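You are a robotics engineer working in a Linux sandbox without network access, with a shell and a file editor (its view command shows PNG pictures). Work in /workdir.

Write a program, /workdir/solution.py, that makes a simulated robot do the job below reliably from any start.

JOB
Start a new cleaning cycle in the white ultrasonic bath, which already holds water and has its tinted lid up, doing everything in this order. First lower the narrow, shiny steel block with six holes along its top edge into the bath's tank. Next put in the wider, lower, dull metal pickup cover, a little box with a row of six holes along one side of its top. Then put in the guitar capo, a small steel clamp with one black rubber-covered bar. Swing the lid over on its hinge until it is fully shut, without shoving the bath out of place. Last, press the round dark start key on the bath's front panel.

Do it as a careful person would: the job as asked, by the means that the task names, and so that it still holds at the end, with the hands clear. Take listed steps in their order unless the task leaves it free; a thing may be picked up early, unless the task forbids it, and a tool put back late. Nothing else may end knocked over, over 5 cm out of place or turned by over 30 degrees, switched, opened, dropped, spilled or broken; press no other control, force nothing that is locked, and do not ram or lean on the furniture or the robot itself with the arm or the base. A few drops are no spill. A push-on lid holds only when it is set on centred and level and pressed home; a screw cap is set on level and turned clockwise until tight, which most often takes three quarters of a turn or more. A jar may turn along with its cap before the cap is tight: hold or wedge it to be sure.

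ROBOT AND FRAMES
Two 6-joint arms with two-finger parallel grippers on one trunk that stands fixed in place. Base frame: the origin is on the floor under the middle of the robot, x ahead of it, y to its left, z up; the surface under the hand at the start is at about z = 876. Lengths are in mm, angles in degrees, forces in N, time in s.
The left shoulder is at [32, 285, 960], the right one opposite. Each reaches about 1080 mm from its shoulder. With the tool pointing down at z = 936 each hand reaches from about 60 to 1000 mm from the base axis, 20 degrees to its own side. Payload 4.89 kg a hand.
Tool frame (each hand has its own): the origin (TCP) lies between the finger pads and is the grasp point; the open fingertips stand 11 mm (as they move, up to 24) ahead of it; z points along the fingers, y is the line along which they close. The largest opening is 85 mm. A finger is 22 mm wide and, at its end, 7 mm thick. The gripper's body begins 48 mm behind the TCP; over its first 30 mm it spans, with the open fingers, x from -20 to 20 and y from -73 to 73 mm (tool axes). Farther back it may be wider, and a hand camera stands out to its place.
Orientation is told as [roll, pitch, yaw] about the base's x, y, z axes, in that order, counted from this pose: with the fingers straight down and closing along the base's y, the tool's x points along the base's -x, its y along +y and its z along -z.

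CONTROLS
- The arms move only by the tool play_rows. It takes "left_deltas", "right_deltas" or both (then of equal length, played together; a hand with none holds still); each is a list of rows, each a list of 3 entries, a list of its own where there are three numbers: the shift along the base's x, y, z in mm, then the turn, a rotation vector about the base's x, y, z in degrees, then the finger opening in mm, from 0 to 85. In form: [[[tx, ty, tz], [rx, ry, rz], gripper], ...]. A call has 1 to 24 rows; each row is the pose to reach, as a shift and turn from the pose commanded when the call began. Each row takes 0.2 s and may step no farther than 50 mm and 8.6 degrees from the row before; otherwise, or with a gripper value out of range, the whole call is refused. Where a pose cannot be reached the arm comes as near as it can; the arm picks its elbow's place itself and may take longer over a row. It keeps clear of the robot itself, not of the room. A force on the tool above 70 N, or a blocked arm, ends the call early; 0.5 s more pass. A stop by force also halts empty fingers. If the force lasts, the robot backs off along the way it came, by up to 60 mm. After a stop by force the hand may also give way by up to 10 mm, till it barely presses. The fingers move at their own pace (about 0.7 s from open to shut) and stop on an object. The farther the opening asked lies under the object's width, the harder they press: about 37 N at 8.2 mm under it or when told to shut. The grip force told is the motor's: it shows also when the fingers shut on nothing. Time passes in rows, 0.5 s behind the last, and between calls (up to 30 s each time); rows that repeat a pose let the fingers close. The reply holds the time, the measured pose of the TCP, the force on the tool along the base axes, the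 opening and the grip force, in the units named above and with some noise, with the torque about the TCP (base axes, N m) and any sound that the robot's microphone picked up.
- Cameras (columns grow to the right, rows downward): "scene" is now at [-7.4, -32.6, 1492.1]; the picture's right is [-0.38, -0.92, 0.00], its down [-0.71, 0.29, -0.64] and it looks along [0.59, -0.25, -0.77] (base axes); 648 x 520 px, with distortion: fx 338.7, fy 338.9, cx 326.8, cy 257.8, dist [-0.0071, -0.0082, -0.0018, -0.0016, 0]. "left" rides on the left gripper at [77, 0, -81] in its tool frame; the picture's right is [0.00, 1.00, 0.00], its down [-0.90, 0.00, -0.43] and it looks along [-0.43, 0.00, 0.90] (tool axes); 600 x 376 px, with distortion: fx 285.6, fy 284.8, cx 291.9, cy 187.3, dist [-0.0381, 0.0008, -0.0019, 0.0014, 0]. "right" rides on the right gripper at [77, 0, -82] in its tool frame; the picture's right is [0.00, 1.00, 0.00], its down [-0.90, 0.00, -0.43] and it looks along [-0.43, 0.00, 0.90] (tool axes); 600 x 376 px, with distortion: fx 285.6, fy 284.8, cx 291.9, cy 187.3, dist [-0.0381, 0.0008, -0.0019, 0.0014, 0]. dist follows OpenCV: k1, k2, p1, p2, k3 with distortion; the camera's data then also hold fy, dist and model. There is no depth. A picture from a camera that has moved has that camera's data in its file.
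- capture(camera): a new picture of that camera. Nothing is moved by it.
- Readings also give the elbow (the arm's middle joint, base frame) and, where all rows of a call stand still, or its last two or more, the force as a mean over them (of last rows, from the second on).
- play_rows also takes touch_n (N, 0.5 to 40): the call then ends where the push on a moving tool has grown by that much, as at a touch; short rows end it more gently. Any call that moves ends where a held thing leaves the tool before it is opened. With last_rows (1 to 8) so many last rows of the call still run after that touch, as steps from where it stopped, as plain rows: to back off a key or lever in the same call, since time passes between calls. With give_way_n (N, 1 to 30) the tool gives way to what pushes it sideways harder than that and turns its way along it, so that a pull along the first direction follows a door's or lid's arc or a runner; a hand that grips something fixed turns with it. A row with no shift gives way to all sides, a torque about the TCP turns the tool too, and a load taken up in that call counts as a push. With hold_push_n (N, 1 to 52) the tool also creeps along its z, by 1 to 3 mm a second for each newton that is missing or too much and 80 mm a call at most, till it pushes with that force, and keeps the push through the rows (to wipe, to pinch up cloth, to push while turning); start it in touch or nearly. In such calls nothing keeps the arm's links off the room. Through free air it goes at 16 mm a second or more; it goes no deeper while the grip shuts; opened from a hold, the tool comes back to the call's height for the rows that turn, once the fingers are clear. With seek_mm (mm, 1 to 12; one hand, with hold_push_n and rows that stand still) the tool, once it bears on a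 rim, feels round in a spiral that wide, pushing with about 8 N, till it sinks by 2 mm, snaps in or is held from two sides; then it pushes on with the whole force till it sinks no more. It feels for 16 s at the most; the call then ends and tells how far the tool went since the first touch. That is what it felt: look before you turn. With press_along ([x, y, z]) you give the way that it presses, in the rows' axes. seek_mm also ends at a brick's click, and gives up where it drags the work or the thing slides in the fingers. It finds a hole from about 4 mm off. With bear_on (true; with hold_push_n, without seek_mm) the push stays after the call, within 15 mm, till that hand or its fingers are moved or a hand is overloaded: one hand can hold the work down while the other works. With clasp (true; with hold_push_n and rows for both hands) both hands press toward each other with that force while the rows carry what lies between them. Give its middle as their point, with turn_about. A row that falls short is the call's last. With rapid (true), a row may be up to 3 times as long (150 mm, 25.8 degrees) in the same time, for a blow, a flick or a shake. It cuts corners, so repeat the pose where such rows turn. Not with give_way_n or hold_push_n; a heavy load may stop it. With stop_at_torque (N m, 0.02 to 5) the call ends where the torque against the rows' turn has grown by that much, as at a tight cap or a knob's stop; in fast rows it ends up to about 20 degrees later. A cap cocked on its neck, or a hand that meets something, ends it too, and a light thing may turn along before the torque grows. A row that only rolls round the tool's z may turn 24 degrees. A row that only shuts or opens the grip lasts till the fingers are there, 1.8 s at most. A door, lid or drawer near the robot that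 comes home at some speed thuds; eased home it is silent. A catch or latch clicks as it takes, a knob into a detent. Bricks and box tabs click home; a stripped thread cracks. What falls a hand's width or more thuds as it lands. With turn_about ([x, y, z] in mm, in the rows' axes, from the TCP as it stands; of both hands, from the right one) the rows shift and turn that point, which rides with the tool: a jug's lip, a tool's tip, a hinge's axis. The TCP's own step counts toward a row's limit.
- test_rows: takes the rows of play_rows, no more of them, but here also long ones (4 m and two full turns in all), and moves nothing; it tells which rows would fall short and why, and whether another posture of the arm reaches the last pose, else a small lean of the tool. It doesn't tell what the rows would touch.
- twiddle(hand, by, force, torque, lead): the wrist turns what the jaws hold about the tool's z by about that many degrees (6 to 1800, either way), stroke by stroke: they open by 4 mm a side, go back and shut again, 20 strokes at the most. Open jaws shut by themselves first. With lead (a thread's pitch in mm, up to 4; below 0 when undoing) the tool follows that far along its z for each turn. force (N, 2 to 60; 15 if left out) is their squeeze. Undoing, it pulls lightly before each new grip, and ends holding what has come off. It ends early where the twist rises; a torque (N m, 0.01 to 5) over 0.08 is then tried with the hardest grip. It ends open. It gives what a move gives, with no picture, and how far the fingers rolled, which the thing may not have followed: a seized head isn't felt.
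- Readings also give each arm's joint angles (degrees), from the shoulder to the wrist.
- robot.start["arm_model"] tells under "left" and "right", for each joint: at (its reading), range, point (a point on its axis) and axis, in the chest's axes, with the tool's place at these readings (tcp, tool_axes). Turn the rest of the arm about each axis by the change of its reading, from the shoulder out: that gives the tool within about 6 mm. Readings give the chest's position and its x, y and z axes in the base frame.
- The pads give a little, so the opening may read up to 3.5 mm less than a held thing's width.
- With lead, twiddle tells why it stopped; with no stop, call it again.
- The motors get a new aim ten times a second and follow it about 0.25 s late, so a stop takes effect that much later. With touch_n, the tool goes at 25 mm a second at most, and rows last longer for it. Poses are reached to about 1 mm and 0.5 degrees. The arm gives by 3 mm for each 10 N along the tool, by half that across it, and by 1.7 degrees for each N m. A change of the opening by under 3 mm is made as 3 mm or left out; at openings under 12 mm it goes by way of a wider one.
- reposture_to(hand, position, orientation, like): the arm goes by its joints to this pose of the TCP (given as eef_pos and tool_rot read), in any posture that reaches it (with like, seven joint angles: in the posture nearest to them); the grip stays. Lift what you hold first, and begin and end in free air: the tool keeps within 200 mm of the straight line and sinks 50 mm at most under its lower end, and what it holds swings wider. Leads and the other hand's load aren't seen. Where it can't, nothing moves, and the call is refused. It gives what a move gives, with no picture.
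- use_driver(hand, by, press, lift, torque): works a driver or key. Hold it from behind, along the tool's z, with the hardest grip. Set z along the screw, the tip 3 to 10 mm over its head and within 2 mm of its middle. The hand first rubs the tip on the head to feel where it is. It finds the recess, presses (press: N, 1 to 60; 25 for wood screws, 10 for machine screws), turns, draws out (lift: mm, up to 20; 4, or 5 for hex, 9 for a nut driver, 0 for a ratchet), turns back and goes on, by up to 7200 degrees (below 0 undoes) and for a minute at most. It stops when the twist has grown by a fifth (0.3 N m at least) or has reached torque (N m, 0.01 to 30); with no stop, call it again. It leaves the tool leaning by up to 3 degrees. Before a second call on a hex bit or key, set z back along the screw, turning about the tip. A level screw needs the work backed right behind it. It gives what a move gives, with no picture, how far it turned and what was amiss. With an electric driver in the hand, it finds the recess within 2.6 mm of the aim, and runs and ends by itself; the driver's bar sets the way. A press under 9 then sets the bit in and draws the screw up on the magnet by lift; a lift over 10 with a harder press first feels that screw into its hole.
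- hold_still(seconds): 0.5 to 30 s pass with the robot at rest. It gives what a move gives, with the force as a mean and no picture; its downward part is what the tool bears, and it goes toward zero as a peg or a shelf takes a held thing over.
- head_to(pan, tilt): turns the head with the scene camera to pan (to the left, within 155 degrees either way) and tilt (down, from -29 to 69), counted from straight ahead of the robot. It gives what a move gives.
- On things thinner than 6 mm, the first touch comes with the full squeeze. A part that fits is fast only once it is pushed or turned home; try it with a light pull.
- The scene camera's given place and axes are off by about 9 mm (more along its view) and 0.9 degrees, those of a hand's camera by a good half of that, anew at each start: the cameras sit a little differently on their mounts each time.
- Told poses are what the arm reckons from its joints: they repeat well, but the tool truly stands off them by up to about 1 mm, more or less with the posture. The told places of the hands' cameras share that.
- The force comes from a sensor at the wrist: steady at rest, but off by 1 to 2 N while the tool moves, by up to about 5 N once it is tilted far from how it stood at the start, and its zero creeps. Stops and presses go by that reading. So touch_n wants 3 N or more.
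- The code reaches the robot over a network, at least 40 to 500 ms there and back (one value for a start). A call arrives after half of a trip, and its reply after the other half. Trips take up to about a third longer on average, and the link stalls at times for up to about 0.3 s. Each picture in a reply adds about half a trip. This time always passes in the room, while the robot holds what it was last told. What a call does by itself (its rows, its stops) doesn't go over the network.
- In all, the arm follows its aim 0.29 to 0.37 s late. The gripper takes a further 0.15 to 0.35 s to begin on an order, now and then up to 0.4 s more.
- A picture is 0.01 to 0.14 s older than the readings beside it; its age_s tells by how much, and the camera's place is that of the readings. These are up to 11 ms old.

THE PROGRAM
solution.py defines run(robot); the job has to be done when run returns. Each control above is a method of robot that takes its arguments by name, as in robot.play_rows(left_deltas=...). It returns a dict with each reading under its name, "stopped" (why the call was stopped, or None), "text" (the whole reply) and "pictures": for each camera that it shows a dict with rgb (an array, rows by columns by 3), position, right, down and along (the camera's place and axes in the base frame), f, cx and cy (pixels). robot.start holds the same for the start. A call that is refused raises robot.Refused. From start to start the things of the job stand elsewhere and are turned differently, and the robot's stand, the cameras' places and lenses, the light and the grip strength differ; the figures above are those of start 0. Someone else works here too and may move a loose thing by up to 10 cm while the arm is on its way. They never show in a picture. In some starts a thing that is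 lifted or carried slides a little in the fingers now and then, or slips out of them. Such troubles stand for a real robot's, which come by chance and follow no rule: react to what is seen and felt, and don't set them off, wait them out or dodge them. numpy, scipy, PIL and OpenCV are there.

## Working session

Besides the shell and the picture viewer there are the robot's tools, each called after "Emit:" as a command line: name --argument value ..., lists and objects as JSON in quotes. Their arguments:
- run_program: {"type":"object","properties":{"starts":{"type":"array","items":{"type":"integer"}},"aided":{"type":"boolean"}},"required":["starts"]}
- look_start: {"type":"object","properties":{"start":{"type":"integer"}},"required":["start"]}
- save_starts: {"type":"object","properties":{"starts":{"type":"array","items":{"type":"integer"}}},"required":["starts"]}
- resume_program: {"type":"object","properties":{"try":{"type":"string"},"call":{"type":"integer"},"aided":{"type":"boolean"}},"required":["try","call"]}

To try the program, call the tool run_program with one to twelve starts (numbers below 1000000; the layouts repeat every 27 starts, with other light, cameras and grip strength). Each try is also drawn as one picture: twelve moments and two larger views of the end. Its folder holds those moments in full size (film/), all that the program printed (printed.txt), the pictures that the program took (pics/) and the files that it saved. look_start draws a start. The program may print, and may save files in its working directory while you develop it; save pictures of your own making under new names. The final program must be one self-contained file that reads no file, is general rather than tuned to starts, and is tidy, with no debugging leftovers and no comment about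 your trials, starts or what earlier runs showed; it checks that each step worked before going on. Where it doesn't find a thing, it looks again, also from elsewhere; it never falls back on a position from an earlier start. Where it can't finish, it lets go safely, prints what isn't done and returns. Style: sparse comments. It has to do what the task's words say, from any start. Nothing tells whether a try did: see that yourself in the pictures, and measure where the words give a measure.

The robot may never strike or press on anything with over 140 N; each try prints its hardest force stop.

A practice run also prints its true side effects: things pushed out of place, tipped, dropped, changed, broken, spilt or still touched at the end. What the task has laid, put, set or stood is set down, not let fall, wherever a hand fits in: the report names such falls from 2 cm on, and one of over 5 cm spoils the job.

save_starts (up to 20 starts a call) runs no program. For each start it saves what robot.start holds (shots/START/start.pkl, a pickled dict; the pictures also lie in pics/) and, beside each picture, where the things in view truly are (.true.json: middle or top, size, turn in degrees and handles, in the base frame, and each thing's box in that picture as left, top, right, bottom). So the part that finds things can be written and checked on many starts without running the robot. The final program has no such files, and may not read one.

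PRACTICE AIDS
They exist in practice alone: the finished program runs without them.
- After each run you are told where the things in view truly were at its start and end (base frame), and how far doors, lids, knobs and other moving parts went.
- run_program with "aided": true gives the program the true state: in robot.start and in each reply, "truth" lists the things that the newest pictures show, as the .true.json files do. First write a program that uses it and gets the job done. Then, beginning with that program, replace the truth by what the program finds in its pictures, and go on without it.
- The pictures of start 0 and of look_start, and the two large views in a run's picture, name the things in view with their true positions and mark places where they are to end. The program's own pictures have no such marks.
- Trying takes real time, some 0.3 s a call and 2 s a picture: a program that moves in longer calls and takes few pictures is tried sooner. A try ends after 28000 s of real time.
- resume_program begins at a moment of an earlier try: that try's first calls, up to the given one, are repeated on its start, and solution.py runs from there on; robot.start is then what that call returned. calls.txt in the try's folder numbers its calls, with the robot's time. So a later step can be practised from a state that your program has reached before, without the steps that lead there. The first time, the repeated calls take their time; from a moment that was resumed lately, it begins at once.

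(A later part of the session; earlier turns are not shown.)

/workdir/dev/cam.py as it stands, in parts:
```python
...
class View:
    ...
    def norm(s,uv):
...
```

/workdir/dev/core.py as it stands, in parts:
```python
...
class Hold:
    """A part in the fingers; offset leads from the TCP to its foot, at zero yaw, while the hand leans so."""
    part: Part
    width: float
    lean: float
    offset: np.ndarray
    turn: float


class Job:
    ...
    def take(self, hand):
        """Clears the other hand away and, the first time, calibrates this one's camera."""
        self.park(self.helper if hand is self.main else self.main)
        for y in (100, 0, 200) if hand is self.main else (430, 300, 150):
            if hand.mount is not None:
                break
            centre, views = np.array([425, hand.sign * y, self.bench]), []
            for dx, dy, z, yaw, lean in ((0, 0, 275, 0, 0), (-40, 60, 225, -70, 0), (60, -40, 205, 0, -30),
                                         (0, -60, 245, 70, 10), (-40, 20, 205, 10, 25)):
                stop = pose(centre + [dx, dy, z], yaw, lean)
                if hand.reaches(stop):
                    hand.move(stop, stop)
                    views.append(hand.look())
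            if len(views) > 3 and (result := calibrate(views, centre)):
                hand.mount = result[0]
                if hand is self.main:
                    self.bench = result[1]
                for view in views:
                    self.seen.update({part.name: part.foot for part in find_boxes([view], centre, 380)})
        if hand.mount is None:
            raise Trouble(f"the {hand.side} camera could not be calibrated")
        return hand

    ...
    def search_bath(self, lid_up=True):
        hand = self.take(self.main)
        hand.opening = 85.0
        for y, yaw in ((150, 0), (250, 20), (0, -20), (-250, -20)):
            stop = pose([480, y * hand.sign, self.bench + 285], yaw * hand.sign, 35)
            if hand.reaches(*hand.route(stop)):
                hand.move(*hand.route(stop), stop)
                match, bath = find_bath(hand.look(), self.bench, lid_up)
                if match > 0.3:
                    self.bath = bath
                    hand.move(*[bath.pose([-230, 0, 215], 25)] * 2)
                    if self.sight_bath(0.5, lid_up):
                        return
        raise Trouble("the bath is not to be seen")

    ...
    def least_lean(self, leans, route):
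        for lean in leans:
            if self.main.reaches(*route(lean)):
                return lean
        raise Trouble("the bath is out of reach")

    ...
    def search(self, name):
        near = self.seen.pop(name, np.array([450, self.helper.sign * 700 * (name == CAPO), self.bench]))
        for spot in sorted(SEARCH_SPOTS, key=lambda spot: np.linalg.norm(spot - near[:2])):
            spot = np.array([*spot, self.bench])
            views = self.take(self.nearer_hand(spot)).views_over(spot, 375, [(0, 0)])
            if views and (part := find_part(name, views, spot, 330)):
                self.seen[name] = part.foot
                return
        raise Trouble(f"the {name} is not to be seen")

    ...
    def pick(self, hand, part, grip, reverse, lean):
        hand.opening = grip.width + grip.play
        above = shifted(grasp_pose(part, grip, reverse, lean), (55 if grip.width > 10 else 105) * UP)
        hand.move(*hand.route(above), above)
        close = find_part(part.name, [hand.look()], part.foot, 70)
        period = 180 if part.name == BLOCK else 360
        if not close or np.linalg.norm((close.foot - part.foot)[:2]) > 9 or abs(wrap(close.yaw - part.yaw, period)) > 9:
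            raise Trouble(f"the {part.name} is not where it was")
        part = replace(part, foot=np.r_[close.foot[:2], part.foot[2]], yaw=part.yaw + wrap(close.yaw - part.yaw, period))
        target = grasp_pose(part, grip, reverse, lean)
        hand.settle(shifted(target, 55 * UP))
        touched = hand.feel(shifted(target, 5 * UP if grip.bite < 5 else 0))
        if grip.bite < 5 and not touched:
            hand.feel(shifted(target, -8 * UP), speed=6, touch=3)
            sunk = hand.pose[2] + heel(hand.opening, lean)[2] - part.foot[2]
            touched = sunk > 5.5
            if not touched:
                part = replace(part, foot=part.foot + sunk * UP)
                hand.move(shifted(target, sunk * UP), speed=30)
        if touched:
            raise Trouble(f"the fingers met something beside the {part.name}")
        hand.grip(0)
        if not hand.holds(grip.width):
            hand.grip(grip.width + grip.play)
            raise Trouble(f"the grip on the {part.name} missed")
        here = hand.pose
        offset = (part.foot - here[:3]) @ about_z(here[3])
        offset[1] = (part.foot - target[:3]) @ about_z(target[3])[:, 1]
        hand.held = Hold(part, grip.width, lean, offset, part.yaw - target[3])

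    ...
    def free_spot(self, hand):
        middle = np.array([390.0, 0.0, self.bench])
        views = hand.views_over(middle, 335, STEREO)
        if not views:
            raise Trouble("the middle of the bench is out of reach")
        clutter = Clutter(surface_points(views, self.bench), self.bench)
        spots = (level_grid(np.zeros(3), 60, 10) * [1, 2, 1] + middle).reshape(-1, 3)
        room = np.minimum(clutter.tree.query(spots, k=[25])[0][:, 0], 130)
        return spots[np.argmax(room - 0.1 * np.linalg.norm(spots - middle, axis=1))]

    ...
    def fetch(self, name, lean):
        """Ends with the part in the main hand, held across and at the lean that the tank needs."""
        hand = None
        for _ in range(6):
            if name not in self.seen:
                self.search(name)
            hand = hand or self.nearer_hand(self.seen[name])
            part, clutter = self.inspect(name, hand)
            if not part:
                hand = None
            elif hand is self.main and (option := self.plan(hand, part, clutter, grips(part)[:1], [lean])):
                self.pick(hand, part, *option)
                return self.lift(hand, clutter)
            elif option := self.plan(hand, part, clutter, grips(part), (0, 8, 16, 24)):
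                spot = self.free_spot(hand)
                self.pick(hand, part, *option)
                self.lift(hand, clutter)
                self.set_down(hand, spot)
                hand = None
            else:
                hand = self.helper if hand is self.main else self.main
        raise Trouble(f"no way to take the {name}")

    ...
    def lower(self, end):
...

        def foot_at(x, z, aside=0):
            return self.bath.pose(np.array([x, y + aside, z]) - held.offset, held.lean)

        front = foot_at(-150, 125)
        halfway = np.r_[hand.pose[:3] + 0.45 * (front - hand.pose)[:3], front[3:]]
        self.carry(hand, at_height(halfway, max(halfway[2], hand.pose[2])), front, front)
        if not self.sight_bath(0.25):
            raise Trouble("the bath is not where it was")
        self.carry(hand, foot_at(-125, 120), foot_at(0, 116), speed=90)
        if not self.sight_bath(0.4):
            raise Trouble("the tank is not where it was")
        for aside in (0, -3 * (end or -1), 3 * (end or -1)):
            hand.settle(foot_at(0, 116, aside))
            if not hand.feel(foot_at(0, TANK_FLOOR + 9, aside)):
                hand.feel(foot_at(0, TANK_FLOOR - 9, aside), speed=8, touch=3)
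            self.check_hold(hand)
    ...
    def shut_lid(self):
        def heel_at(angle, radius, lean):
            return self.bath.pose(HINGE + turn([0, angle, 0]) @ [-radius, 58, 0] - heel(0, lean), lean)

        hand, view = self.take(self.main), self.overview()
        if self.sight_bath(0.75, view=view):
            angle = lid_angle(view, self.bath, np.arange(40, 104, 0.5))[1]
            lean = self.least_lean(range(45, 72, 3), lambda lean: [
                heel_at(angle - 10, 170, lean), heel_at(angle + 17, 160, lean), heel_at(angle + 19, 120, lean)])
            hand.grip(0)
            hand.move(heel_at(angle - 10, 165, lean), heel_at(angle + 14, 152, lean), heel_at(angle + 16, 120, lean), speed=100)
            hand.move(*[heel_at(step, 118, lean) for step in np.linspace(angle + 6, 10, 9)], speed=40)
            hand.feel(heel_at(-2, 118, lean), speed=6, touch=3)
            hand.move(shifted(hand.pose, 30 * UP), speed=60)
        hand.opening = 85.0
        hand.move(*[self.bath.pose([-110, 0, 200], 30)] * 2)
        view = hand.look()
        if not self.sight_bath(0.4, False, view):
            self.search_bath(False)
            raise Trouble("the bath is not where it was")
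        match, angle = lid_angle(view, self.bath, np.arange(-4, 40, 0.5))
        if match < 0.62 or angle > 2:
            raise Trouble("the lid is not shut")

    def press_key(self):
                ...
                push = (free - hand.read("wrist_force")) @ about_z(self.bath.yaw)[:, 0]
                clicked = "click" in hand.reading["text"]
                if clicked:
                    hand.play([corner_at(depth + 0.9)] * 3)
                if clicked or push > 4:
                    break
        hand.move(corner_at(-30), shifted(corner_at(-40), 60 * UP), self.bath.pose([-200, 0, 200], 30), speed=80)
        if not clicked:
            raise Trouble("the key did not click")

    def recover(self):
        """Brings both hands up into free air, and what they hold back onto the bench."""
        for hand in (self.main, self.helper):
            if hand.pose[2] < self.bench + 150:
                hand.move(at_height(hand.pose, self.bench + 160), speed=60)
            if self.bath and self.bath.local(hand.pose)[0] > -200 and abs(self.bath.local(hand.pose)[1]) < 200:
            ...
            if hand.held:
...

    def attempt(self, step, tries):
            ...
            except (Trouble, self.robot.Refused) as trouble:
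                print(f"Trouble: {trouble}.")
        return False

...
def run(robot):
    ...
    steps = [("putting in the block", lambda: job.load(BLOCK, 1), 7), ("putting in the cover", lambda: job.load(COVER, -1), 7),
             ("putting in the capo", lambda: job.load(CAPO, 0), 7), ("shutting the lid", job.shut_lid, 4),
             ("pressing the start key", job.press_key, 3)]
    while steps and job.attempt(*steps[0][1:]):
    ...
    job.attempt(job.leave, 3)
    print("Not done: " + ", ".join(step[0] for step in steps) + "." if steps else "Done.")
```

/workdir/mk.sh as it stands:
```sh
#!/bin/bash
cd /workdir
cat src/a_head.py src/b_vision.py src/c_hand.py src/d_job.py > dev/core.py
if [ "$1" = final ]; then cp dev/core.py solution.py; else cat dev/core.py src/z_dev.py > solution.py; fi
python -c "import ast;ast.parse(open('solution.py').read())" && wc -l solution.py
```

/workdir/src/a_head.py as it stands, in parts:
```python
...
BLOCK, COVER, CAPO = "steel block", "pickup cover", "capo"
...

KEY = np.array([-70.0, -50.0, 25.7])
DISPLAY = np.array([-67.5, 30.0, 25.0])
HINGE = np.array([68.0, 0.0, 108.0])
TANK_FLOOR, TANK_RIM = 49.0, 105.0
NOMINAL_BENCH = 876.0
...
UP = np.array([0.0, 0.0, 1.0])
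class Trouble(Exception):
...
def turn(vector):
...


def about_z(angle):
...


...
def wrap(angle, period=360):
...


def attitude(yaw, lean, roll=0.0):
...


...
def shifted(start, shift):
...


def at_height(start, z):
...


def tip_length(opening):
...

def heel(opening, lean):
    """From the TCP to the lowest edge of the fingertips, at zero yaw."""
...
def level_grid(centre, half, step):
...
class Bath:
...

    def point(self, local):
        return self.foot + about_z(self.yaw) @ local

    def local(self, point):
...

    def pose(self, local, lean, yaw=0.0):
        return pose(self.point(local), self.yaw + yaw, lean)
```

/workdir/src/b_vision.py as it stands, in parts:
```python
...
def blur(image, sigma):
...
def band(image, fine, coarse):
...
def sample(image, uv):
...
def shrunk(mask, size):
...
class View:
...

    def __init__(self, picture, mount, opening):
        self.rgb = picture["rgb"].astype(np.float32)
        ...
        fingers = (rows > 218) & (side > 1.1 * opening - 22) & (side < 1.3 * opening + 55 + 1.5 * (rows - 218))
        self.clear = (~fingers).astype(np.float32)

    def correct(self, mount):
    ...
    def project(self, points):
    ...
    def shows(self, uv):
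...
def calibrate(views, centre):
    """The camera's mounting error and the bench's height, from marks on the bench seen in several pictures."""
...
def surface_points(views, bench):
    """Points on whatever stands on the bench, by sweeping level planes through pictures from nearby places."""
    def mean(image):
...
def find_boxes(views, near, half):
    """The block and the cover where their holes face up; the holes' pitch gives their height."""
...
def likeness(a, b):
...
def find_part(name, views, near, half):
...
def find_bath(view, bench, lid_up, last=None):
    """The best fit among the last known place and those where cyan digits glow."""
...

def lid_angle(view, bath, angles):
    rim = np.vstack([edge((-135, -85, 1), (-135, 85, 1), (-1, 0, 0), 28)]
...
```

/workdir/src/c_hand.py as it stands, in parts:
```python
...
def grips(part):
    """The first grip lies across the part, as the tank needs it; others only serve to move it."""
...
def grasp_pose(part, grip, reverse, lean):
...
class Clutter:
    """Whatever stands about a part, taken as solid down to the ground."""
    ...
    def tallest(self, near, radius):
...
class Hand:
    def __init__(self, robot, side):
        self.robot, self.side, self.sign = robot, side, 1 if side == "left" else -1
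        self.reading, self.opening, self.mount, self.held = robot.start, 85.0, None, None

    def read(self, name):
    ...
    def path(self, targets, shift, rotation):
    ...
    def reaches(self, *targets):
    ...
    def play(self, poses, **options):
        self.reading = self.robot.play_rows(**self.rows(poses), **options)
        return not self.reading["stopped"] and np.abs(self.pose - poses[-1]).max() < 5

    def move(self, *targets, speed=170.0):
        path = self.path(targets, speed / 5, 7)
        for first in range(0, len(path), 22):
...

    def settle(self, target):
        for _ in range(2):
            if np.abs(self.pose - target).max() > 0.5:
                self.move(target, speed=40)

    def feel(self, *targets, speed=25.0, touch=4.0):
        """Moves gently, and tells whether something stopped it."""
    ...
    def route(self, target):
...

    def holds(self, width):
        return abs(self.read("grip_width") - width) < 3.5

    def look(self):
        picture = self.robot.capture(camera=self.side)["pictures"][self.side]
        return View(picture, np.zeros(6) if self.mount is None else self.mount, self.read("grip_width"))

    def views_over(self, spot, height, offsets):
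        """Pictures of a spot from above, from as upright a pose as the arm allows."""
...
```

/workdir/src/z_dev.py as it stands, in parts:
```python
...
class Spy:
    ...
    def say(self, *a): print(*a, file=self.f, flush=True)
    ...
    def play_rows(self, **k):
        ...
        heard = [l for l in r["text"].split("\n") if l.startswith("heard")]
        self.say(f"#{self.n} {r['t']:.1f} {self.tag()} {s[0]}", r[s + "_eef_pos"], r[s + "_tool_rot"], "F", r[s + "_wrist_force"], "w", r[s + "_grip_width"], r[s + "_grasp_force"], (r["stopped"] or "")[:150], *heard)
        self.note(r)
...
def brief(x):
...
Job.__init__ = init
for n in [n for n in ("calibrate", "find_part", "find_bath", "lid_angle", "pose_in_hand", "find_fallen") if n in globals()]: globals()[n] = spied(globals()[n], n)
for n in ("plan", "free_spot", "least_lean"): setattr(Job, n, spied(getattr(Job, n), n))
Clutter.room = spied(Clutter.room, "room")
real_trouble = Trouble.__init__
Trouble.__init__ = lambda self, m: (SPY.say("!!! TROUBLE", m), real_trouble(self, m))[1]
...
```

View /workdir/v/a.jpg

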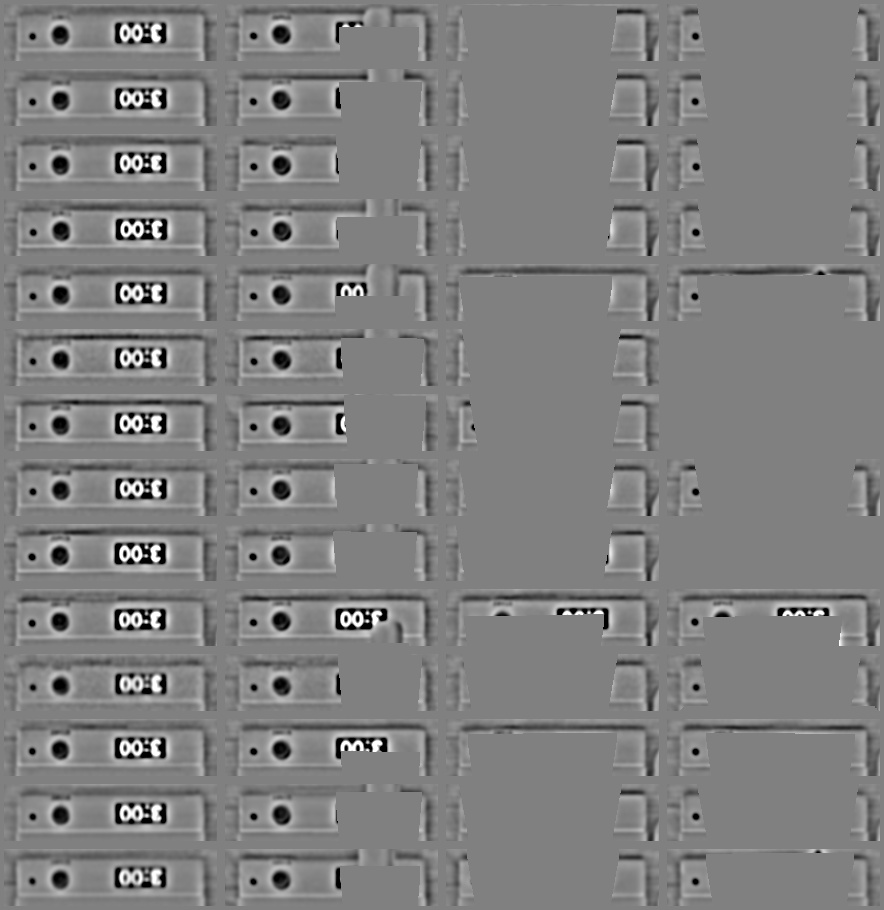

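```bash
cd /workdir; grep -h -B3 "slipped out" runs/00[89]*/trace.txt | grep '^#' | cut -c1-260; grep -h "did not go\|held up" runs/00[89]*/trace.txt | cut -c1-200 | sort | uniq -c; tail -45 runs/009_start112/trace.txt | cut -c1-170
```

```text
#95 134.6 lower<load l [803.7, 78.4, 1032.6] [0.0, -27.3, -0.1] F [-1.1, 0.0, -1.9] w 27.2 0.1 stopped in row 15 (left hand): the held thing left the tool; the commanded pose is now the measured one heard: thud
#101 166.1 set_down<recover l [258.3, -51.0, 1017.2] [0.1, -22.7, -0.1] F [-0.4, 1.0, 0.8] w 18.9 1.8 stopped in row 17 (left hand): the held thing left the tool; the commanded pose is now the measured one heard: thud
#47 59.0 lower<load l [542.7, -142.5, 1010.2] [0.0, -35.2, -23.9] F [0.3, -0.2, 0.6] w 0.0 26.2 stopped in row 9 (left hand): the held thing left the tool; the commanded pose is now the measured one
#72 89.2 lower<load l [803.4, 86.4, 1050.9] [0.3, -35.3, -0.4] F [-0.1, 0.1, -0.2] w 0.0 25.4 stopped in row 15 (left hand): the held thing left the tool; the commanded pose is now the measured one heard: thud
#41 58.1 lift<fetch l [422.5, -123.7, 941.2] [0.3, -33.0, 33.7] F [-1.4, -1.0, -0.4] w 0.0 20.4 stopped in row 2 (left hand): the held thing left the tool; the commanded pose is now the measured one
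#354 580.1 recover l [740.0, 43.1, 1035.3] [-0.2, -33.2, 0.2] F [0.1, -0.8, -0.1] w 0.0 20.3 
#356 584.6 set_down<recover l [390.1, -0.0, 938.3] [-0.1, -33.0, 0.0] F [-1.3, -0.1, -0.2] w 0.0 20.2 
      8 !!! TROUBLE the capo did not go down into the tank
      1 !!! TROUBLE the left hand was held up: stopped in row 1 (left hand): the held thing left the tool; the commanded pose is now the measured one
      2 !!! TROUBLE the left hand was held up: stopped in row 15 (left hand): the held thing left the tool; the commanded pose is now the measured one
      1 !!! TROUBLE the left hand was held up: stopped in row 17 (left hand): the held thing left the tool; the commanded pose is now the measured one
      1 !!! TROUBLE the left hand was held up: stopped in row 2 (left hand): the held thing left the tool; the commanded pose is now the measured one
      1 !!! TROUBLE the left hand was held up: stopped in row 9 (left hand): the held thing left the tool; the commanded pose is now the measured one
      1 !!! TROUBLE the right hand was held up: stopped in row 12 (right hand): the arm was blocked (upper arm on something outside); the commanded pose is now the measured one
      7 !!! TROUBLE the right hand was held up: stopped in row 3 (right hand): the arm was blocked (upper arm on something outside); the commanded pose is now the measured one
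#168 329.1 recover l [690.1, 138.7, 1155.5] [-0.4, -44.8, 0.7] F [-0.9, 1.8, -0.4] w 84.7 0.2 
#169 330.9 overview<shut_lid l [789.3, 139.9, 1155.7] [0.3, -44.9, -0.3] F [-1.2, 1.1, -0.3] w 84.7 0.1 
#170 pic 41 overview<shut_lid
    find_bath (0.95 ([909.3  138.71 875.45] -0.1))
    lid_angle (0.63 73.5)
    least_lean 45
#172 334.3 shut_lid l [789.0, 139.7, 1156.0] [0.3, -45.1, -0.3] F [-0.9, 1.4, -0.5] w 0.0 14.3 
#173 337.9 shut_lid l [968.0, 196.4, 1127.8] [0.3, -45.1, -0.3] F [-1.4, 0.9, -0.3] w 0.0 14.5 
#174 343.3 shut_lid l [861.6, 196.4, 1056.2] [-0.4, -45.1, 0.2] F [0.2, 0.8, 0.0] w 0.0 14.5  heard: thud
      TRUE bath lid [908.0, 140.0, 986.0] -0.0
#175 345.3 shut_lid l [852.3, 197.6, 1028.0] [-0.4, -45.0, 0.2] F [-0.7, 1.2, -0.2] w 0.0 14.9 
#176 349.7 shut_lid l [851.5, 197.0, 1012.7] [0.3, -45.1, -0.3] F [0.0, 1.0, 0.2] w 0.0 10.3 stopped in row 18 (left hand): the force on the tool changed by as much as wa
#177 351.3 shut_lid l [851.3, 197.1, 1042.6] [0.3, -45.0, -0.3] F [-1.5, 1.2, -0.8] w 0.0 14.7 
#178 353.1 shut_lid l [799.3, 138.6, 1075.7] [-0.1, -29.7, 0.0] F [-0.5, 1.1, -0.8] w 85.0 0.0 
#179 pic 42 shut_lid
    find_bath (0.7 ([909.74 139.19 875.45] 0.15))
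    lid_angle (0.73 0.0)
#180 356.2 recover l [689.8, 138.4, 1075.6] [-0.1, -29.7, 0.0] F [-0.4, 1.1, 0.1] w 85.0 0.1 
#181 358.0 press_key l [749.4, 119.0, 1025.4] [0.4, -35.2, -0.3] F [-0.4, 0.9, 0.1] w 84.7 0.2 
#182 pic 43 sight_bath<press_key
    find_bath (0.75 ([909.37 139.14 875.45] -0.11))
#183 361.2 press_key l [749.9, 118.8, 1025.2] [0.4, -35.2, -0.3] F [-0.7, 0.9, 0.3] w 0.0 16.1 
#184 364.2 press_key l [791.3, 88.7, 914.2] [-0.2, -34.7, -12.0] F [-0.3, 1.5, 0.7] w 0.0 16.3 
#185 367.0 press_key l [810.9, 89.8, 913.6] [-0.2, -35.2, -12.0] F [-0.7, 0.7, -0.2] w 0.0 16.1 
#186 368.6 press_key l [811.9, 88.9, 914.5] [-0.2, -35.3, -12.0] F [-1.0, 0.5, -0.3] w 0.0 15.7 
#187 370.3 press_key l [812.0, 88.9, 913.5] [0.4, -34.7, -12.3] F [-1.2, 0.5, -0.4] w 0.0 16.0 
#188 372.0 press_key l [813.0, 89.7, 914.3] [0.0, -35.1, -12.1] F [-0.8, 1.1, -0.5] w 0.0 16.4 
#189 373.7 press_key l [813.5, 88.7, 913.8] [0.0, -35.1, -12.1] F [-0.7, 1.3, -0.3] w 0.0 15.7 
#190 375.2 press_key l [813.5, 88.7, 913.8] [0.0, -35.1, -12.1] F [-0.6, 0.9, -0.2] w 0.0 16.2 
#191 376.9 press_key l [815.3, 89.4, 914.5] [0.0, -34.6, -12.1] F [-0.1, 0.9, 0.2] w 0.0 16.7 
#192 378.5 press_key l [815.1, 89.4, 914.4] [0.0, -35.1, -12.1] F [-0.4, 1.0, 0.3] w 0.0 16.3 
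#193 380.1 press_key l [816.3, 89.3, 913.1] [0.0, -35.1, -12.1] F [-0.7, 1.1, 0.3] w 0.0 16.5 
#194 381.7 press_key l [816.3, 89.0, 914.4] [0.0, -35.1, -12.1] F [-0.7, 1.1, 0.2] w 0.0 16.2 
#195 383.3 press_key l [817.2, 89.1, 914.2] [0.0, -35.1, -12.1] F [-0.9, 1.2, 0.2] w 0.0 16.3 
#196 384.9 press_key l [817.3, 89.1, 914.4] [-0.1, -34.6, -12.1] F [-0.8, 1.2, 0.5] w 0.0 16.2 
#197 386.6 press_key l [817.9, 89.0, 913.4] [0.0, -35.1, -12.1] F [-1.5, 1.3, 1.1] w 0.0 16.6 
      TRUE start key [842.0, 90.0, 902.0] 0.5
#198 388.2 press_key l [818.8, 89.0, 913.6] [0.0, -35.0, -12.1] F [-2.1, 1.7, 0.3] w 0.0 16.4  heard: click
      TRUE start key [843.0, 90.0, 902.0] 1.4
#199 389.8 press_key l [819.2, 88.9, 914.0] [0.0, -34.9, -12.1] F [-3.1, 1.7, -1.1] w 0.0 16.2 
      TRUE start key [843.0, 90.0, 902.0] 1.5
#200 394.0 press_key l [710.8, 139.9, 1075.8] [0.0, -30.1, -0.4] F [0.6, 0.6, -0.6] w 0.0 15.9 
      TRUE start key [842.0, 90.0, 902.0] -0.0
#201 395.4 recover l [689.6, 139.5, 1075.5] [0.1, -30.1, -0.4] F [-0.3, 1.1, -0.1] w 0.0 16.4 
#202 401.0 park<leave l [359.6, 560.0, 1246.1] [0.0, -0.4, 0.0] F [0.3, -0.2, 0.8] w 84.7 0.1 
```

```bash
cd /workdir; cp -r src dev/src_v1; python - <<'E'
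import re
def sub(path, old, new, n=1):
    s=open(path).read(); assert s.count(old)>=1, (path, old); open(path,'w').write(s.replace(old,new) if n==0 else s.replace(old,new,n))
A,B,C='src/a_head.py','src/b_vision.py','src/c_hand.py'
sub(A,'''    def point(self, local):
        return self.foot + about_z(self.yaw) @ local
''','''    def point(self, local):
        return self.foot + local @ about_z(self.yaw).T
''')
sub(A,'''    def pose(self, local, lean, yaw=0.0):
''','''    def covers(self, point):
        return (np.abs(self.local(point)[:2]) < BATH_HALF).all()

    def pose(self, local, lean, yaw=0.0):
''')
sub(A,'''KEY = np.array''','''BATH_HALF = (67.5, 95.0)
KEY = np.array''')
sub(B,'''    def __init__(self, picture, mount, opening):''','''    def __init__(self, picture, mount, opening, holding=False):''')
sub(B,'''        self.clear = (~fingers).astype(np.float32)
''','''        load = holding & (rows > 150) & (side < 1.6 * opening + 15)
        self.clear = (~fingers & ~load).astype(np.float32)
''')
sub(B,'''def lid_angle(view, bath, angles):''','''def panel_match(view, reference, bath):
    """How much the bath's front panel still looks as in an earlier picture."""
    y, z = np.meshgrid(np.arange(-110.0, 111), np.arange(-10.0, 55))
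    grid = bath.point(np.stack([0 * y - BATH_HALF[0], y, z], -1))
    maps = []
    for each in (view, reference):
        uv = each.project(grid)
        maps.append((band(sample(each.log, uv), 1.5, 5), shrunk(each.shows(uv), 9) > 0))
    (now, now_shown), (then, then_shown) = maps
    used = now_shown & then_shown
    return max(likeness(np.roll(now, shift, (0, 1))[used], then[used]) for shift in itertools.product((-2, 0, 2), repeat=2))


def tank_colours(view, bath):
    """The far half of the tank, which the front wall does not hide."""
    grid = level_grid([0, 0, TANK_FLOOR + 13], 70, 1.0)[:, 82:116]
    return np.log(sample(blur(view.rgb, 0.8), view.project(bath.point(grid))) + 12)


def changed_share(before, after):
    change = after - before
    return float((np.abs(change - np.median(change, axis=(0, 1))).max(2) > 0.2).mean())


def lid_angle(view, bath, angles):''')
sub(C,'''    def __init__(self, robot, side):
        self.robot, self.side, self.sign = robot, side, 1 if side == "left" else -1
''','''    def __init__(self, robot, side, seen):
        self.robot, self.side, self.sign, self.seen = robot, side, 1 if side == "left" else -1, seen
''')
sub(C,'''        return not self.reading["stopped"] and np.abs(self.pose - poses[-1]).max() < 5
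''','''        stopped = self.reading["stopped"] or ""
        if self.held and ("left the tool" in stopped or self.read("grip_width") < 0.4 * self.held.width):
            name, self.held = self.held.part.name, None
            self.seen[name] = self.pose[:3]
            raise Trouble(f"the {name} slipped out of the fingers")
        return not stopped and np.abs(self.pose - poses[-1]).max() < 5
''')
sub(C,'''    def settle(self, target):
        for _ in range(2):
            if np.abs(self.pose - target).max() > 0.5:
                self.move(target, speed=40)

''','')
sub(C,'''        path = self.path(targets, speed / 5, 7)''','''        path = self.path(targets, speed / 5, 8)''')
sub(C,'''    def holds(self, width):''','''    def release(self, gap):
        width, self.held = self.held.width, None
        self.grip(width + gap)

    def holds(self, width):''')
sub(C,'''self.mount, self.read("grip_width"))''','''self.mount, self.read("grip_width"), bool(self.held))''')
E
cat > src/d_job.py <<'E'


# The job

STEREO = [(-25, -25), (20, 0), (-25, 25)]
SEARCH_SPOTS = [(max(x, 0.75 * abs(y) - 60), y) for x in (360, 600) for y in range(-950, 600, 235)]
SLOTS = {BLOCK: 50.0, COVER: -13.0, CAPO: 6.5}


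@dataclass
class Hold:
    """A part in the fingers; offset leads from the TCP to its foot, at zero yaw, while the hand leans so."""
    part: Part
    width: float
    lean: float
    offset: np.ndarray
    turn: float


class Job:
    def __init__(self, robot):
        self.robot, self.bench, self.seen = robot, NOMINAL_BENCH, {}
        self.main, self.helper = Hand(robot, "left", self.seen), Hand(robot, "right", self.seen)
        self.bath = self.front_view = self.tank = self.lane = self.at_tank = None

    def park(self, hand):
        rest = pose([360, hand.sign * 560, self.bench + 370])
        if np.abs(hand.pose - rest).max() > 10:
            hand.move(at_height(hand.pose, max(hand.pose[2], self.bench + 200)), rest)

    def take(self, hand):
        """Clears the other hand away and, the first time, calibrates this one's camera."""
        self.park(self.helper if hand is self.main else self.main)
        for y in (100, 0, 200) if hand is self.main else (430, 300, 150):
            if hand.mount is not None:
                break
            centre, views = np.array([425, hand.sign * y, self.bench]), []
            for dx, dy, z, yaw, lean in ((0, 0, 275, 0, 0), (-40, 60, 225, -70, 0), (60, -40, 205, 0, -30),
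                                         (0, -60, 245, 70, 10), (-40, 20, 205, 10, 25)):
                stop = pose(centre + [dx, dy, z], yaw, lean)
                if hand.reaches(stop):
                    hand.move(stop, stop)
                    views.append(hand.look())
            if len(views) > 3 and (result := calibrate(views, centre)):
                hand.mount = result[0]
                if hand is self.main:
                    self.bench = result[1]
                for view in views:
                    self.seen.update({part.name: part.foot for part in find_boxes([view], centre, 380)})
        if hand.mount is None:
            raise Trouble(f"the {hand.side} camera could not be calibrated")
        return hand

    def nearer_hand(self, spot):
        return self.main if spot[1] * self.main.sign > -330 else self.helper

    # The bath

    def search_bath(self, lid_up=True):
        hand = self.take(self.main)
        hand.opening = 85.0
        for y, yaw in ((150, 0), (250, 20), (0, -20), (-250, -20)):
            stop = pose([480, y * hand.sign, self.bench + 285], yaw * hand.sign, 35)
            if hand.reaches(*hand.route(stop)):
                hand.move(*hand.route(stop), stop)
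                match, bath = find_bath(hand.look(), self.bench, lid_up)
                if match > 0.3:
                    self.bath = bath
                    hand.move(*[bath.pose([-230, 0, 215], 25)] * 2)
                    self.front_view = hand.look()
                    if self.sight_bath(self.front_view, 0.5, lid_up):
                        return
        raise Trouble("the bath is not to be seen")

    def sight_bath(self, view, least, lid_up=True):
        match, bath = find_bath(view, self.bench, lid_up, self.bath)
        if match > least:
            self.bath = bath
        return match > least

    def overview(self):
        hand = self.take(self.main)
        hand.opening = 85.0
        stop = self.bath.pose([-120, 0, 280], 45)
        hand.move(*([self.bath.pose([-80, 0, 190], hand.pose[4])] if hand.pose[2] < self.bench + 190 else []), stop, stop)
        return hand.look()

    def survey(self):
        """Finds the bath, notes how its tank looks, and picks the clearest lane toward it."""
        self.search_bath()
        view = self.overview()
        if not self.sight_bath(view, 0.7):
            raise Trouble("the open tank is not to be seen")
        self.tank = tank_colours(view, self.bath)
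        views = self.main.views_over(self.bath.point([-330, 40, 0]), 335, STEREO)
        if not views:
            raise Trouble("the way to the bath is out of reach")
        clutter = Clutter(surface_points(views, self.bench), self.bench)
        lanes = [self.bath.point([[x, y, 0] for x in range(-450, -230, 10)]) for y in range(-60, 130, 5)]
        lane = max(lanes, key=lambda lane: min(60, clutter.tree.query(lane, k=[10])[0].min()) - 0.02 * abs(self.bath.local(lane[0])[1]))
        height = max(self.bench + 60, *(clutter.tallest(point, 110) + 25 for point in lane))
        self.lane = [np.r_[point[:2], height] for point in lane[[0, -1]]]

    def least_lean(self, leans, route):
        for lean in leans:
            if self.main.reaches(*route(lean)):
                return lean
        raise Trouble("the bath is out of reach")

    def tank_lean(self):
        return self.least_lean(range(23, 38, 2), lambda lean: [self.bath.pose(point, lean) for point in (
            [-200, 0, 200], [8, 48, 172], [8, -20, 152], [12, -35, 85])])

    def tank_filled(self):
        """Whether something new has come into the tank."""
        view = self.overview()
        self.sight_bath(view, 0.7)
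        colours = tank_colours(view, self.bath)
        filled = changed_share(self.tank, colours) > 0.04
        if filled:
            self.tank = colours
        return filled

    # Finding and taking parts

    def find(self, name, views, spot, half):
        part = find_part(name, views, spot, half) if views else None
        if part and not self.bath.covers(part.foot):
            self.seen[name] = part.foot
            return part
        return None

    def search(self, name):
        near = self.seen.pop(name, np.array([500, self.helper.sign * 700 * (name == CAPO), self.bench]))
        for spot in sorted(SEARCH_SPOTS, key=lambda spot: np.linalg.norm(spot - near[:2])):
            spot = np.array([*spot, self.bench])
            if self.find(name, self.take(self.nearer_hand(spot)).views_over(spot, 375, [(0, 0)]), spot, 330):
                return
        raise Trouble(f"the {name} is not to be seen")

    def inspect(self, name, hand):
        spot = np.r_[self.seen[name][:2], self.bench]
        views = self.take(hand).views_over(spot, 335, STEREO)
        part = self.find(name, views, spot, 200)
        if not part:
            self.search(name)
        elif np.linalg.norm((part.foot - spot)[:2]) < 45:
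            return part, Clutter(surface_points(views, self.bench), part.foot[2], part)
        return None, None

    def plan(self, hand, part, clutter, choices, leans):
        options = []
        for (rank, grip), reverse, lean in itertools.product(enumerate(choices), (False, True), leans):
            target = grasp_pose(part, grip, reverse, lean)
            room, headroom = clutter.room(target, grip.width + grip.play)
            if room > 2.5 and headroom > 6:
                cost = 5 * rank + 0.03 * abs(target[3]) + 0.1 * lean - min(room, 12) - 0.6 * min(headroom, 20)
                options.append((cost, target, (grip, reverse, lean)))
        for _, target, option in sorted(options, key=lambda option: option[0]):
            if hand.reaches(*hand.route(shifted(target, -6 * UP))):
                return option
        return None

    def pick(self, hand, part, grip, reverse, lean):
        hand.opening = grip.width + grip.play
        above = shifted(grasp_pose(part, grip, reverse, lean), (55 if grip.width > 10 else 105) * UP)
        hand.move(*hand.route(above), above)
        close = find_part(part.name, [hand.look()], part.foot, 70)
        period = 180 if part.name == BLOCK else 360
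        if not close or np.linalg.norm((close.foot - part.foot)[:2]) > 9 or abs(wrap(close.yaw - part.yaw, period)) > 9:
            raise Trouble(f"the {part.name} is not where it was")
        part = replace(part, foot=np.r_[close.foot[:2], part.foot[2]], yaw=part.yaw + wrap(close.yaw - part.yaw, period))
        target = grasp_pose(part, grip, reverse, lean)
        hand.move(shifted(target, 50 * UP), speed=60)
        touched = hand.feel(shifted(target, 5 * UP if grip.bite < 5 else 0))
        if grip.bite < 5 and not touched:
            hand.feel(shifted(target, -8 * UP), speed=6, touch=3)
            sunk = hand.pose[2] + heel(hand.opening, lean)[2] - part.foot[2]
            touched = sunk > 5.5
            if not touched:
                part = replace(part, foot=part.foot + sunk * UP)
                hand.move(shifted(target, sunk * UP), speed=30)
        if touched:
            raise Trouble(f"the fingers met something beside the {part.name}")
        hand.grip(0)
        if not hand.holds(grip.width) or self.has_moved(hand, part):
            hand.grip(grip.width + grip.play)
            raise Trouble(f"the grip on the {part.name} missed")
        here = hand.pose
        offset = (part.foot - here[:3]) @ about_z(here[3])
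        offset[1] = (part.foot - target[:3]) @ about_z(target[3])[:, 1]
        hand.held = Hold(part, grip.width, lean, offset, part.yaw - target[3])

    def has_moved(self, hand, part):
        view = hand.look()
        view.clear[:] = 1
        now = find_part(part.name, [view], part.foot, 70)
        return now is not None and np.linalg.norm((now.foot - part.foot)[:2]) > 6

    def lift(self, hand, clutter):
        part = hand.held.part
        rise = max(60, clutter.tallest(part.foot, 140) + 30 - part.foot[2])
        hand.move(*[shifted(hand.pose, z * UP) for z in (5, 15, 35, rise)], speed=130)

    def free_spot(self, hand):
        middle = np.array([390.0, 0.0, self.bench])
        views = hand.views_over(middle, 335, STEREO)
        if not views:
            raise Trouble("the middle of the bench is out of reach")
        clutter = Clutter(surface_points(views, self.bench), self.bench)
        spots = (level_grid(np.zeros(3), 60, 10) * [1, 2, 1] + middle).reshape(-1, 3)
        room = np.minimum(clutter.tree.query(spots, k=[25])[0][:, 0], 130)
        return spots[np.argmax(room - 0.1 * np.linalg.norm(spots - middle, axis=1))]

    def set_down(self, hand, spot, yaws):
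        """Draws the held part back to the bench's clear front strip, carries it to a spot and lets go at the touch."""
        held = hand.held
        for yaw in yaws:
            target = pose(spot - about_z(yaw) @ held.offset, yaw, held.lean)
            over = at_height(target, max(hand.pose[2], target[2] + 60))
            start = at_height(hand.pose, over[2])
            way = [start, np.r_[min(start[0], max(target[0], 430)), 0.75 * start[1:] + 0.25 * over[1:]], over]
            if hand.reaches(*way, target):
                break
        hand.move(*way, over, shifted(target, 25 * UP), speed=200)
        if not hand.feel(shifted(target, 9 * UP), touch=3):
            hand.feel(shifted(target, -8 * UP), speed=8, touch=3)
        hand.release(16)
        self.seen[held.part.name] = spot
        hand.move(shifted(hand.pose, 40 * UP), speed=60)

    def fetch(self, name, lean):
        """Ends with the part in the main hand, held across and at the lean that the tank needs."""
        hand = None
        for _ in range(6):
            if name not in self.seen:
                self.search(name)
            hand = hand or self.nearer_hand(self.seen[name])
            part, clutter = self.inspect(name, hand)
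            if not part:
                hand = None
            elif hand is self.main and (option := self.plan(hand, part, clutter, grips(part)[:1], [lean])):
                self.pick(hand, part, *option)
                return self.lift(hand, clutter)
            elif option := self.plan(hand, part, clutter, grips(part), (0, 8, 16, 24)):
                spot = self.free_spot(hand)
                self.pick(hand, part, *option)
                self.lift(hand, clutter)
                self.set_down(hand, spot, sorted(wrap(np.array([0, 180, 45, -45, 135, -135]) - hand.held.turn), key=abs))
                hand = None
            else:
                hand = self.helper if hand is self.main else self.main
        raise Trouble(f"no way to take the {name}")

    # The steps

    def lower(self, name):
        """Carries the held part down the lane and sets it on the tank's floor."""
        def foot_at(x, y, z):
            return self.bath.pose(np.array([x, y, z]) - held.offset, held.lean)

        hand, held, slot = self.main, self.main.held, SLOTS[name]
        x, _, z = self.bath.local(hand.pose) + held.offset
        way = [foot_at(*point[:2], max(point[2], z)) for point in map(self.bath.local, self.lane) if point[0] > x - 50]
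        hand.move(*way, *[foot_at(-140, slot, 120)] * 2, speed=200)
        if not hand.holds(held.width):
            raise Trouble(f"the {name} has shifted in the fingers")
        if panel_match(hand.look(), self.front_view, self.bath) < 0.55:
            self.lane = None
            raise Trouble("the bath is not where it was")
        self.at_tank = name
        hand.move(foot_at(-110, slot, 118), *[foot_at(4, slot, 116)] * 2, foot_at(4, slot, 94), speed=130)
        for y, highest in ((slot, 12), (slot - 4, 22), (slot + 3, 22), (-8, 42)):
            start = self.bath.local(hand.pose)[2] + held.offset[2]
            if not hand.feel(foot_at(4, y, start), foot_at(4, y, TANK_FLOOR + 9)):
                hand.feel(foot_at(4, y, TANK_FLOOR - 9), speed=8, touch=3)
            if self.bath.local(hand.pose)[2] + held.offset[2] - TANK_FLOOR < highest:
                return hand.release(5)
            hand.move(shifted(hand.pose, 7 * UP), speed=40)
        raise Trouble(f"the {name} did not go down into the tank")

    def make_room(self, lean):
        """Slides the cover to the tank's end with shut fingers, which leaves the middle free for the capo."""
        def heel_at(y, z):
            return self.bath.pose(np.array([6, y, TANK_FLOOR + z]) - heel(0, lean), lean)

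        hand = self.main
        hand.move(at_height(hand.pose, heel_at(0, 28)[2]), speed=40)
        hand.grip(0)
        if not hand.feel(heel_at(24.5, 28), heel_at(24.5, 6)):
            hand.feel(heel_at(-19, 6), speed=20, touch=3.5)
            hand.move(shifted(hand.pose, about_z(self.bath.yaw) @ [0, 6, 6]), speed=40)

    def fell_in(self, name):
        spot = self.bath.point([-150, 0, 0])
        return not self.find(name, self.take(self.main).views_over(spot, 335, STEREO), spot, 200) and self.tank_filled()

    def load(self, name):
        if self.at_tank == name and self.fell_in(name):
            return print(f"The {name} lies in the tank.")
        if not self.lane:
            self.survey()
        hand, lean = self.main, self.tank_lean()
        self.fetch(name, lean)
        self.lower(name)
        if name == COVER:
            self.make_room(lean)
        hand.move(at_height(hand.pose, self.bench + TANK_RIM + 12 - heel(0, lean)[2]), speed=60)
        if not self.tank_filled():
            raise Trouble(f"the {name} does not show in the tank")

    def shut_lid(self):
        def heel_at(angle, radius, lean):
            return self.bath.pose(HINGE + turn([0, angle, 0]) @ [-radius, 58, 0] - heel(0, lean), lean)

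        hand, view = self.main, self.overview()
        if self.sight_bath(view, 0.5):
            angle = lid_angle(view, self.bath, np.arange(40, 104, 0.5))[1]
            lean = self.least_lean(range(45, 72, 3), lambda lean: [
                heel_at(angle - 10, 170, lean), heel_at(angle + 17, 160, lean), heel_at(angle + 19, 120, lean)])
            hand.grip(0)
            hand.move(heel_at(angle - 10, 165, lean), heel_at(angle + 14, 152, lean), heel_at(angle + 16, 120, lean), speed=100)
            hand.move(*[heel_at(step, 118, lean) for step in np.linspace(angle + 6, 10, 9)], speed=40)
            hand.feel(heel_at(-2, 118, lean), speed=6, touch=3)
            hand.move(shifted(hand.pose, 30 * UP), speed=60)
        hand.opening = 85.0
        hand.move(*[self.bath.pose([-110, 0, 200], 30)] * 2)
        view = hand.look()
        if not self.sight_bath(view, 0.4, False):
            self.search_bath(False)
            raise Trouble("the bath is not where it was")
        match, angle = lid_angle(view, self.bath, np.arange(-4, 40, 0.5))
        if match < 0.62 or angle > 2:
            raise Trouble("the lid is not shut")

    def press_key(self):
        lean, yaw = 35, -12
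        corner = about_z(yaw) @ attitude(0, lean) @ [-11, 5, tip_length(0)]

        def corner_at(depth):
            return self.bath.pose(KEY + [depth, 0, 0] - corner, lean, yaw)

        hand = self.take(self.main)
        hand.opening = 85.0
        hand.move(*[self.bath.pose([-160, -20, 150], 35)] * 2)
        if not self.sight_bath(hand.look(), 0.4, False):
            self.search_bath(False)
            raise Trouble("the bath is not where it was")
        hand.grip(0)
        hand.move(shifted(corner_at(-30), 40 * UP), corner_at(-25), speed=70)
        clicked = False
        if not hand.feel(corner_at(-22), corner_at(-5), speed=12, touch=3):
            hand.play([corner_at(-5)] * 3)
            free = hand.read("wrist_force")
            for depth in np.arange(-4, 6, 0.6):
                hand.play([corner_at(depth)] * 3)
                push = (free - hand.read("wrist_force")) @ about_z(self.bath.yaw)[:, 0]
                clicked = "click" in hand.reading["text"]
                if clicked:
                    hand.play([corner_at(depth + 0.9)] * 3)
                if clicked or push > 4:
                    break
        hand.move(corner_at(-30), shifted(corner_at(-40), 60 * UP), self.bath.pose([-200, 0, 200], 30), speed=80)
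        if not clicked:
            raise Trouble("the key did not click")

    def recover(self):
        """Brings both hands up into free air, and what they hold back onto the bench."""
        for hand in (self.main, self.helper):
            if hand.pose[2] < self.bench + 165:
                hand.move(at_height(hand.pose, self.bench + 170), speed=70)
            x, y, _ = self.bath.local(hand.pose) if self.bath else (-999, 0, 0)
            if x > -200 and abs(y) < 200:
                hand.move(shifted(hand.pose, about_z(self.bath.yaw) @ [-220 - x, 0, 0]), speed=120)
            if hand.held:
                self.set_down(hand, hand.held.part.foot, [wrap(hand.held.part.yaw - hand.held.turn)])

    def attempt(self, step, tries):
        for _ in range(tries):
            try:
                self.recover()
                step()
                return True
            except (Trouble, self.robot.Refused) as trouble:
                print(f"Trouble: {trouble}.")
        return False

    def leave(self):
        self.main.opening = self.helper.opening = 85.0
        self.park(self.main)
        self.park(self.helper)


def run(robot):
    job = Job(robot)
    steps = [(f"putting in the {name}", functools.partial(job.load, name), 8) for name in (BLOCK, COVER, CAPO)]
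    steps += [("shutting the lid", job.shut_lid, 4), ("pressing the start key", job.press_key, 3)]
    while steps and job.attempt(*steps[0][1:]):
        steps.pop(0)
    job.attempt(job.leave, 3)
    print("Not done: " + ", ".join(step[0] for step in steps) + "." if steps else "Done.")
E
python - <<'E'
s=open('/workdir/src/z_dev.py').read()
s=s.replace('"pose_in_hand", "find_fallen"','"panel_match", "changed_share", "find_fallen"')
s=s.replace('''real_trouble = Trouble''','''real_survey = Job.survey
def survey(self):
    real_survey(self); SPY.say("    lane", brief([self.bath.local(p) for p in self.lane]))
Job.survey = survey
real_trouble = Trouble''')
open('/workdir/src/z_dev.py','w').write(s)
E
./mk.sh
```

```text
1139 solution.py
```

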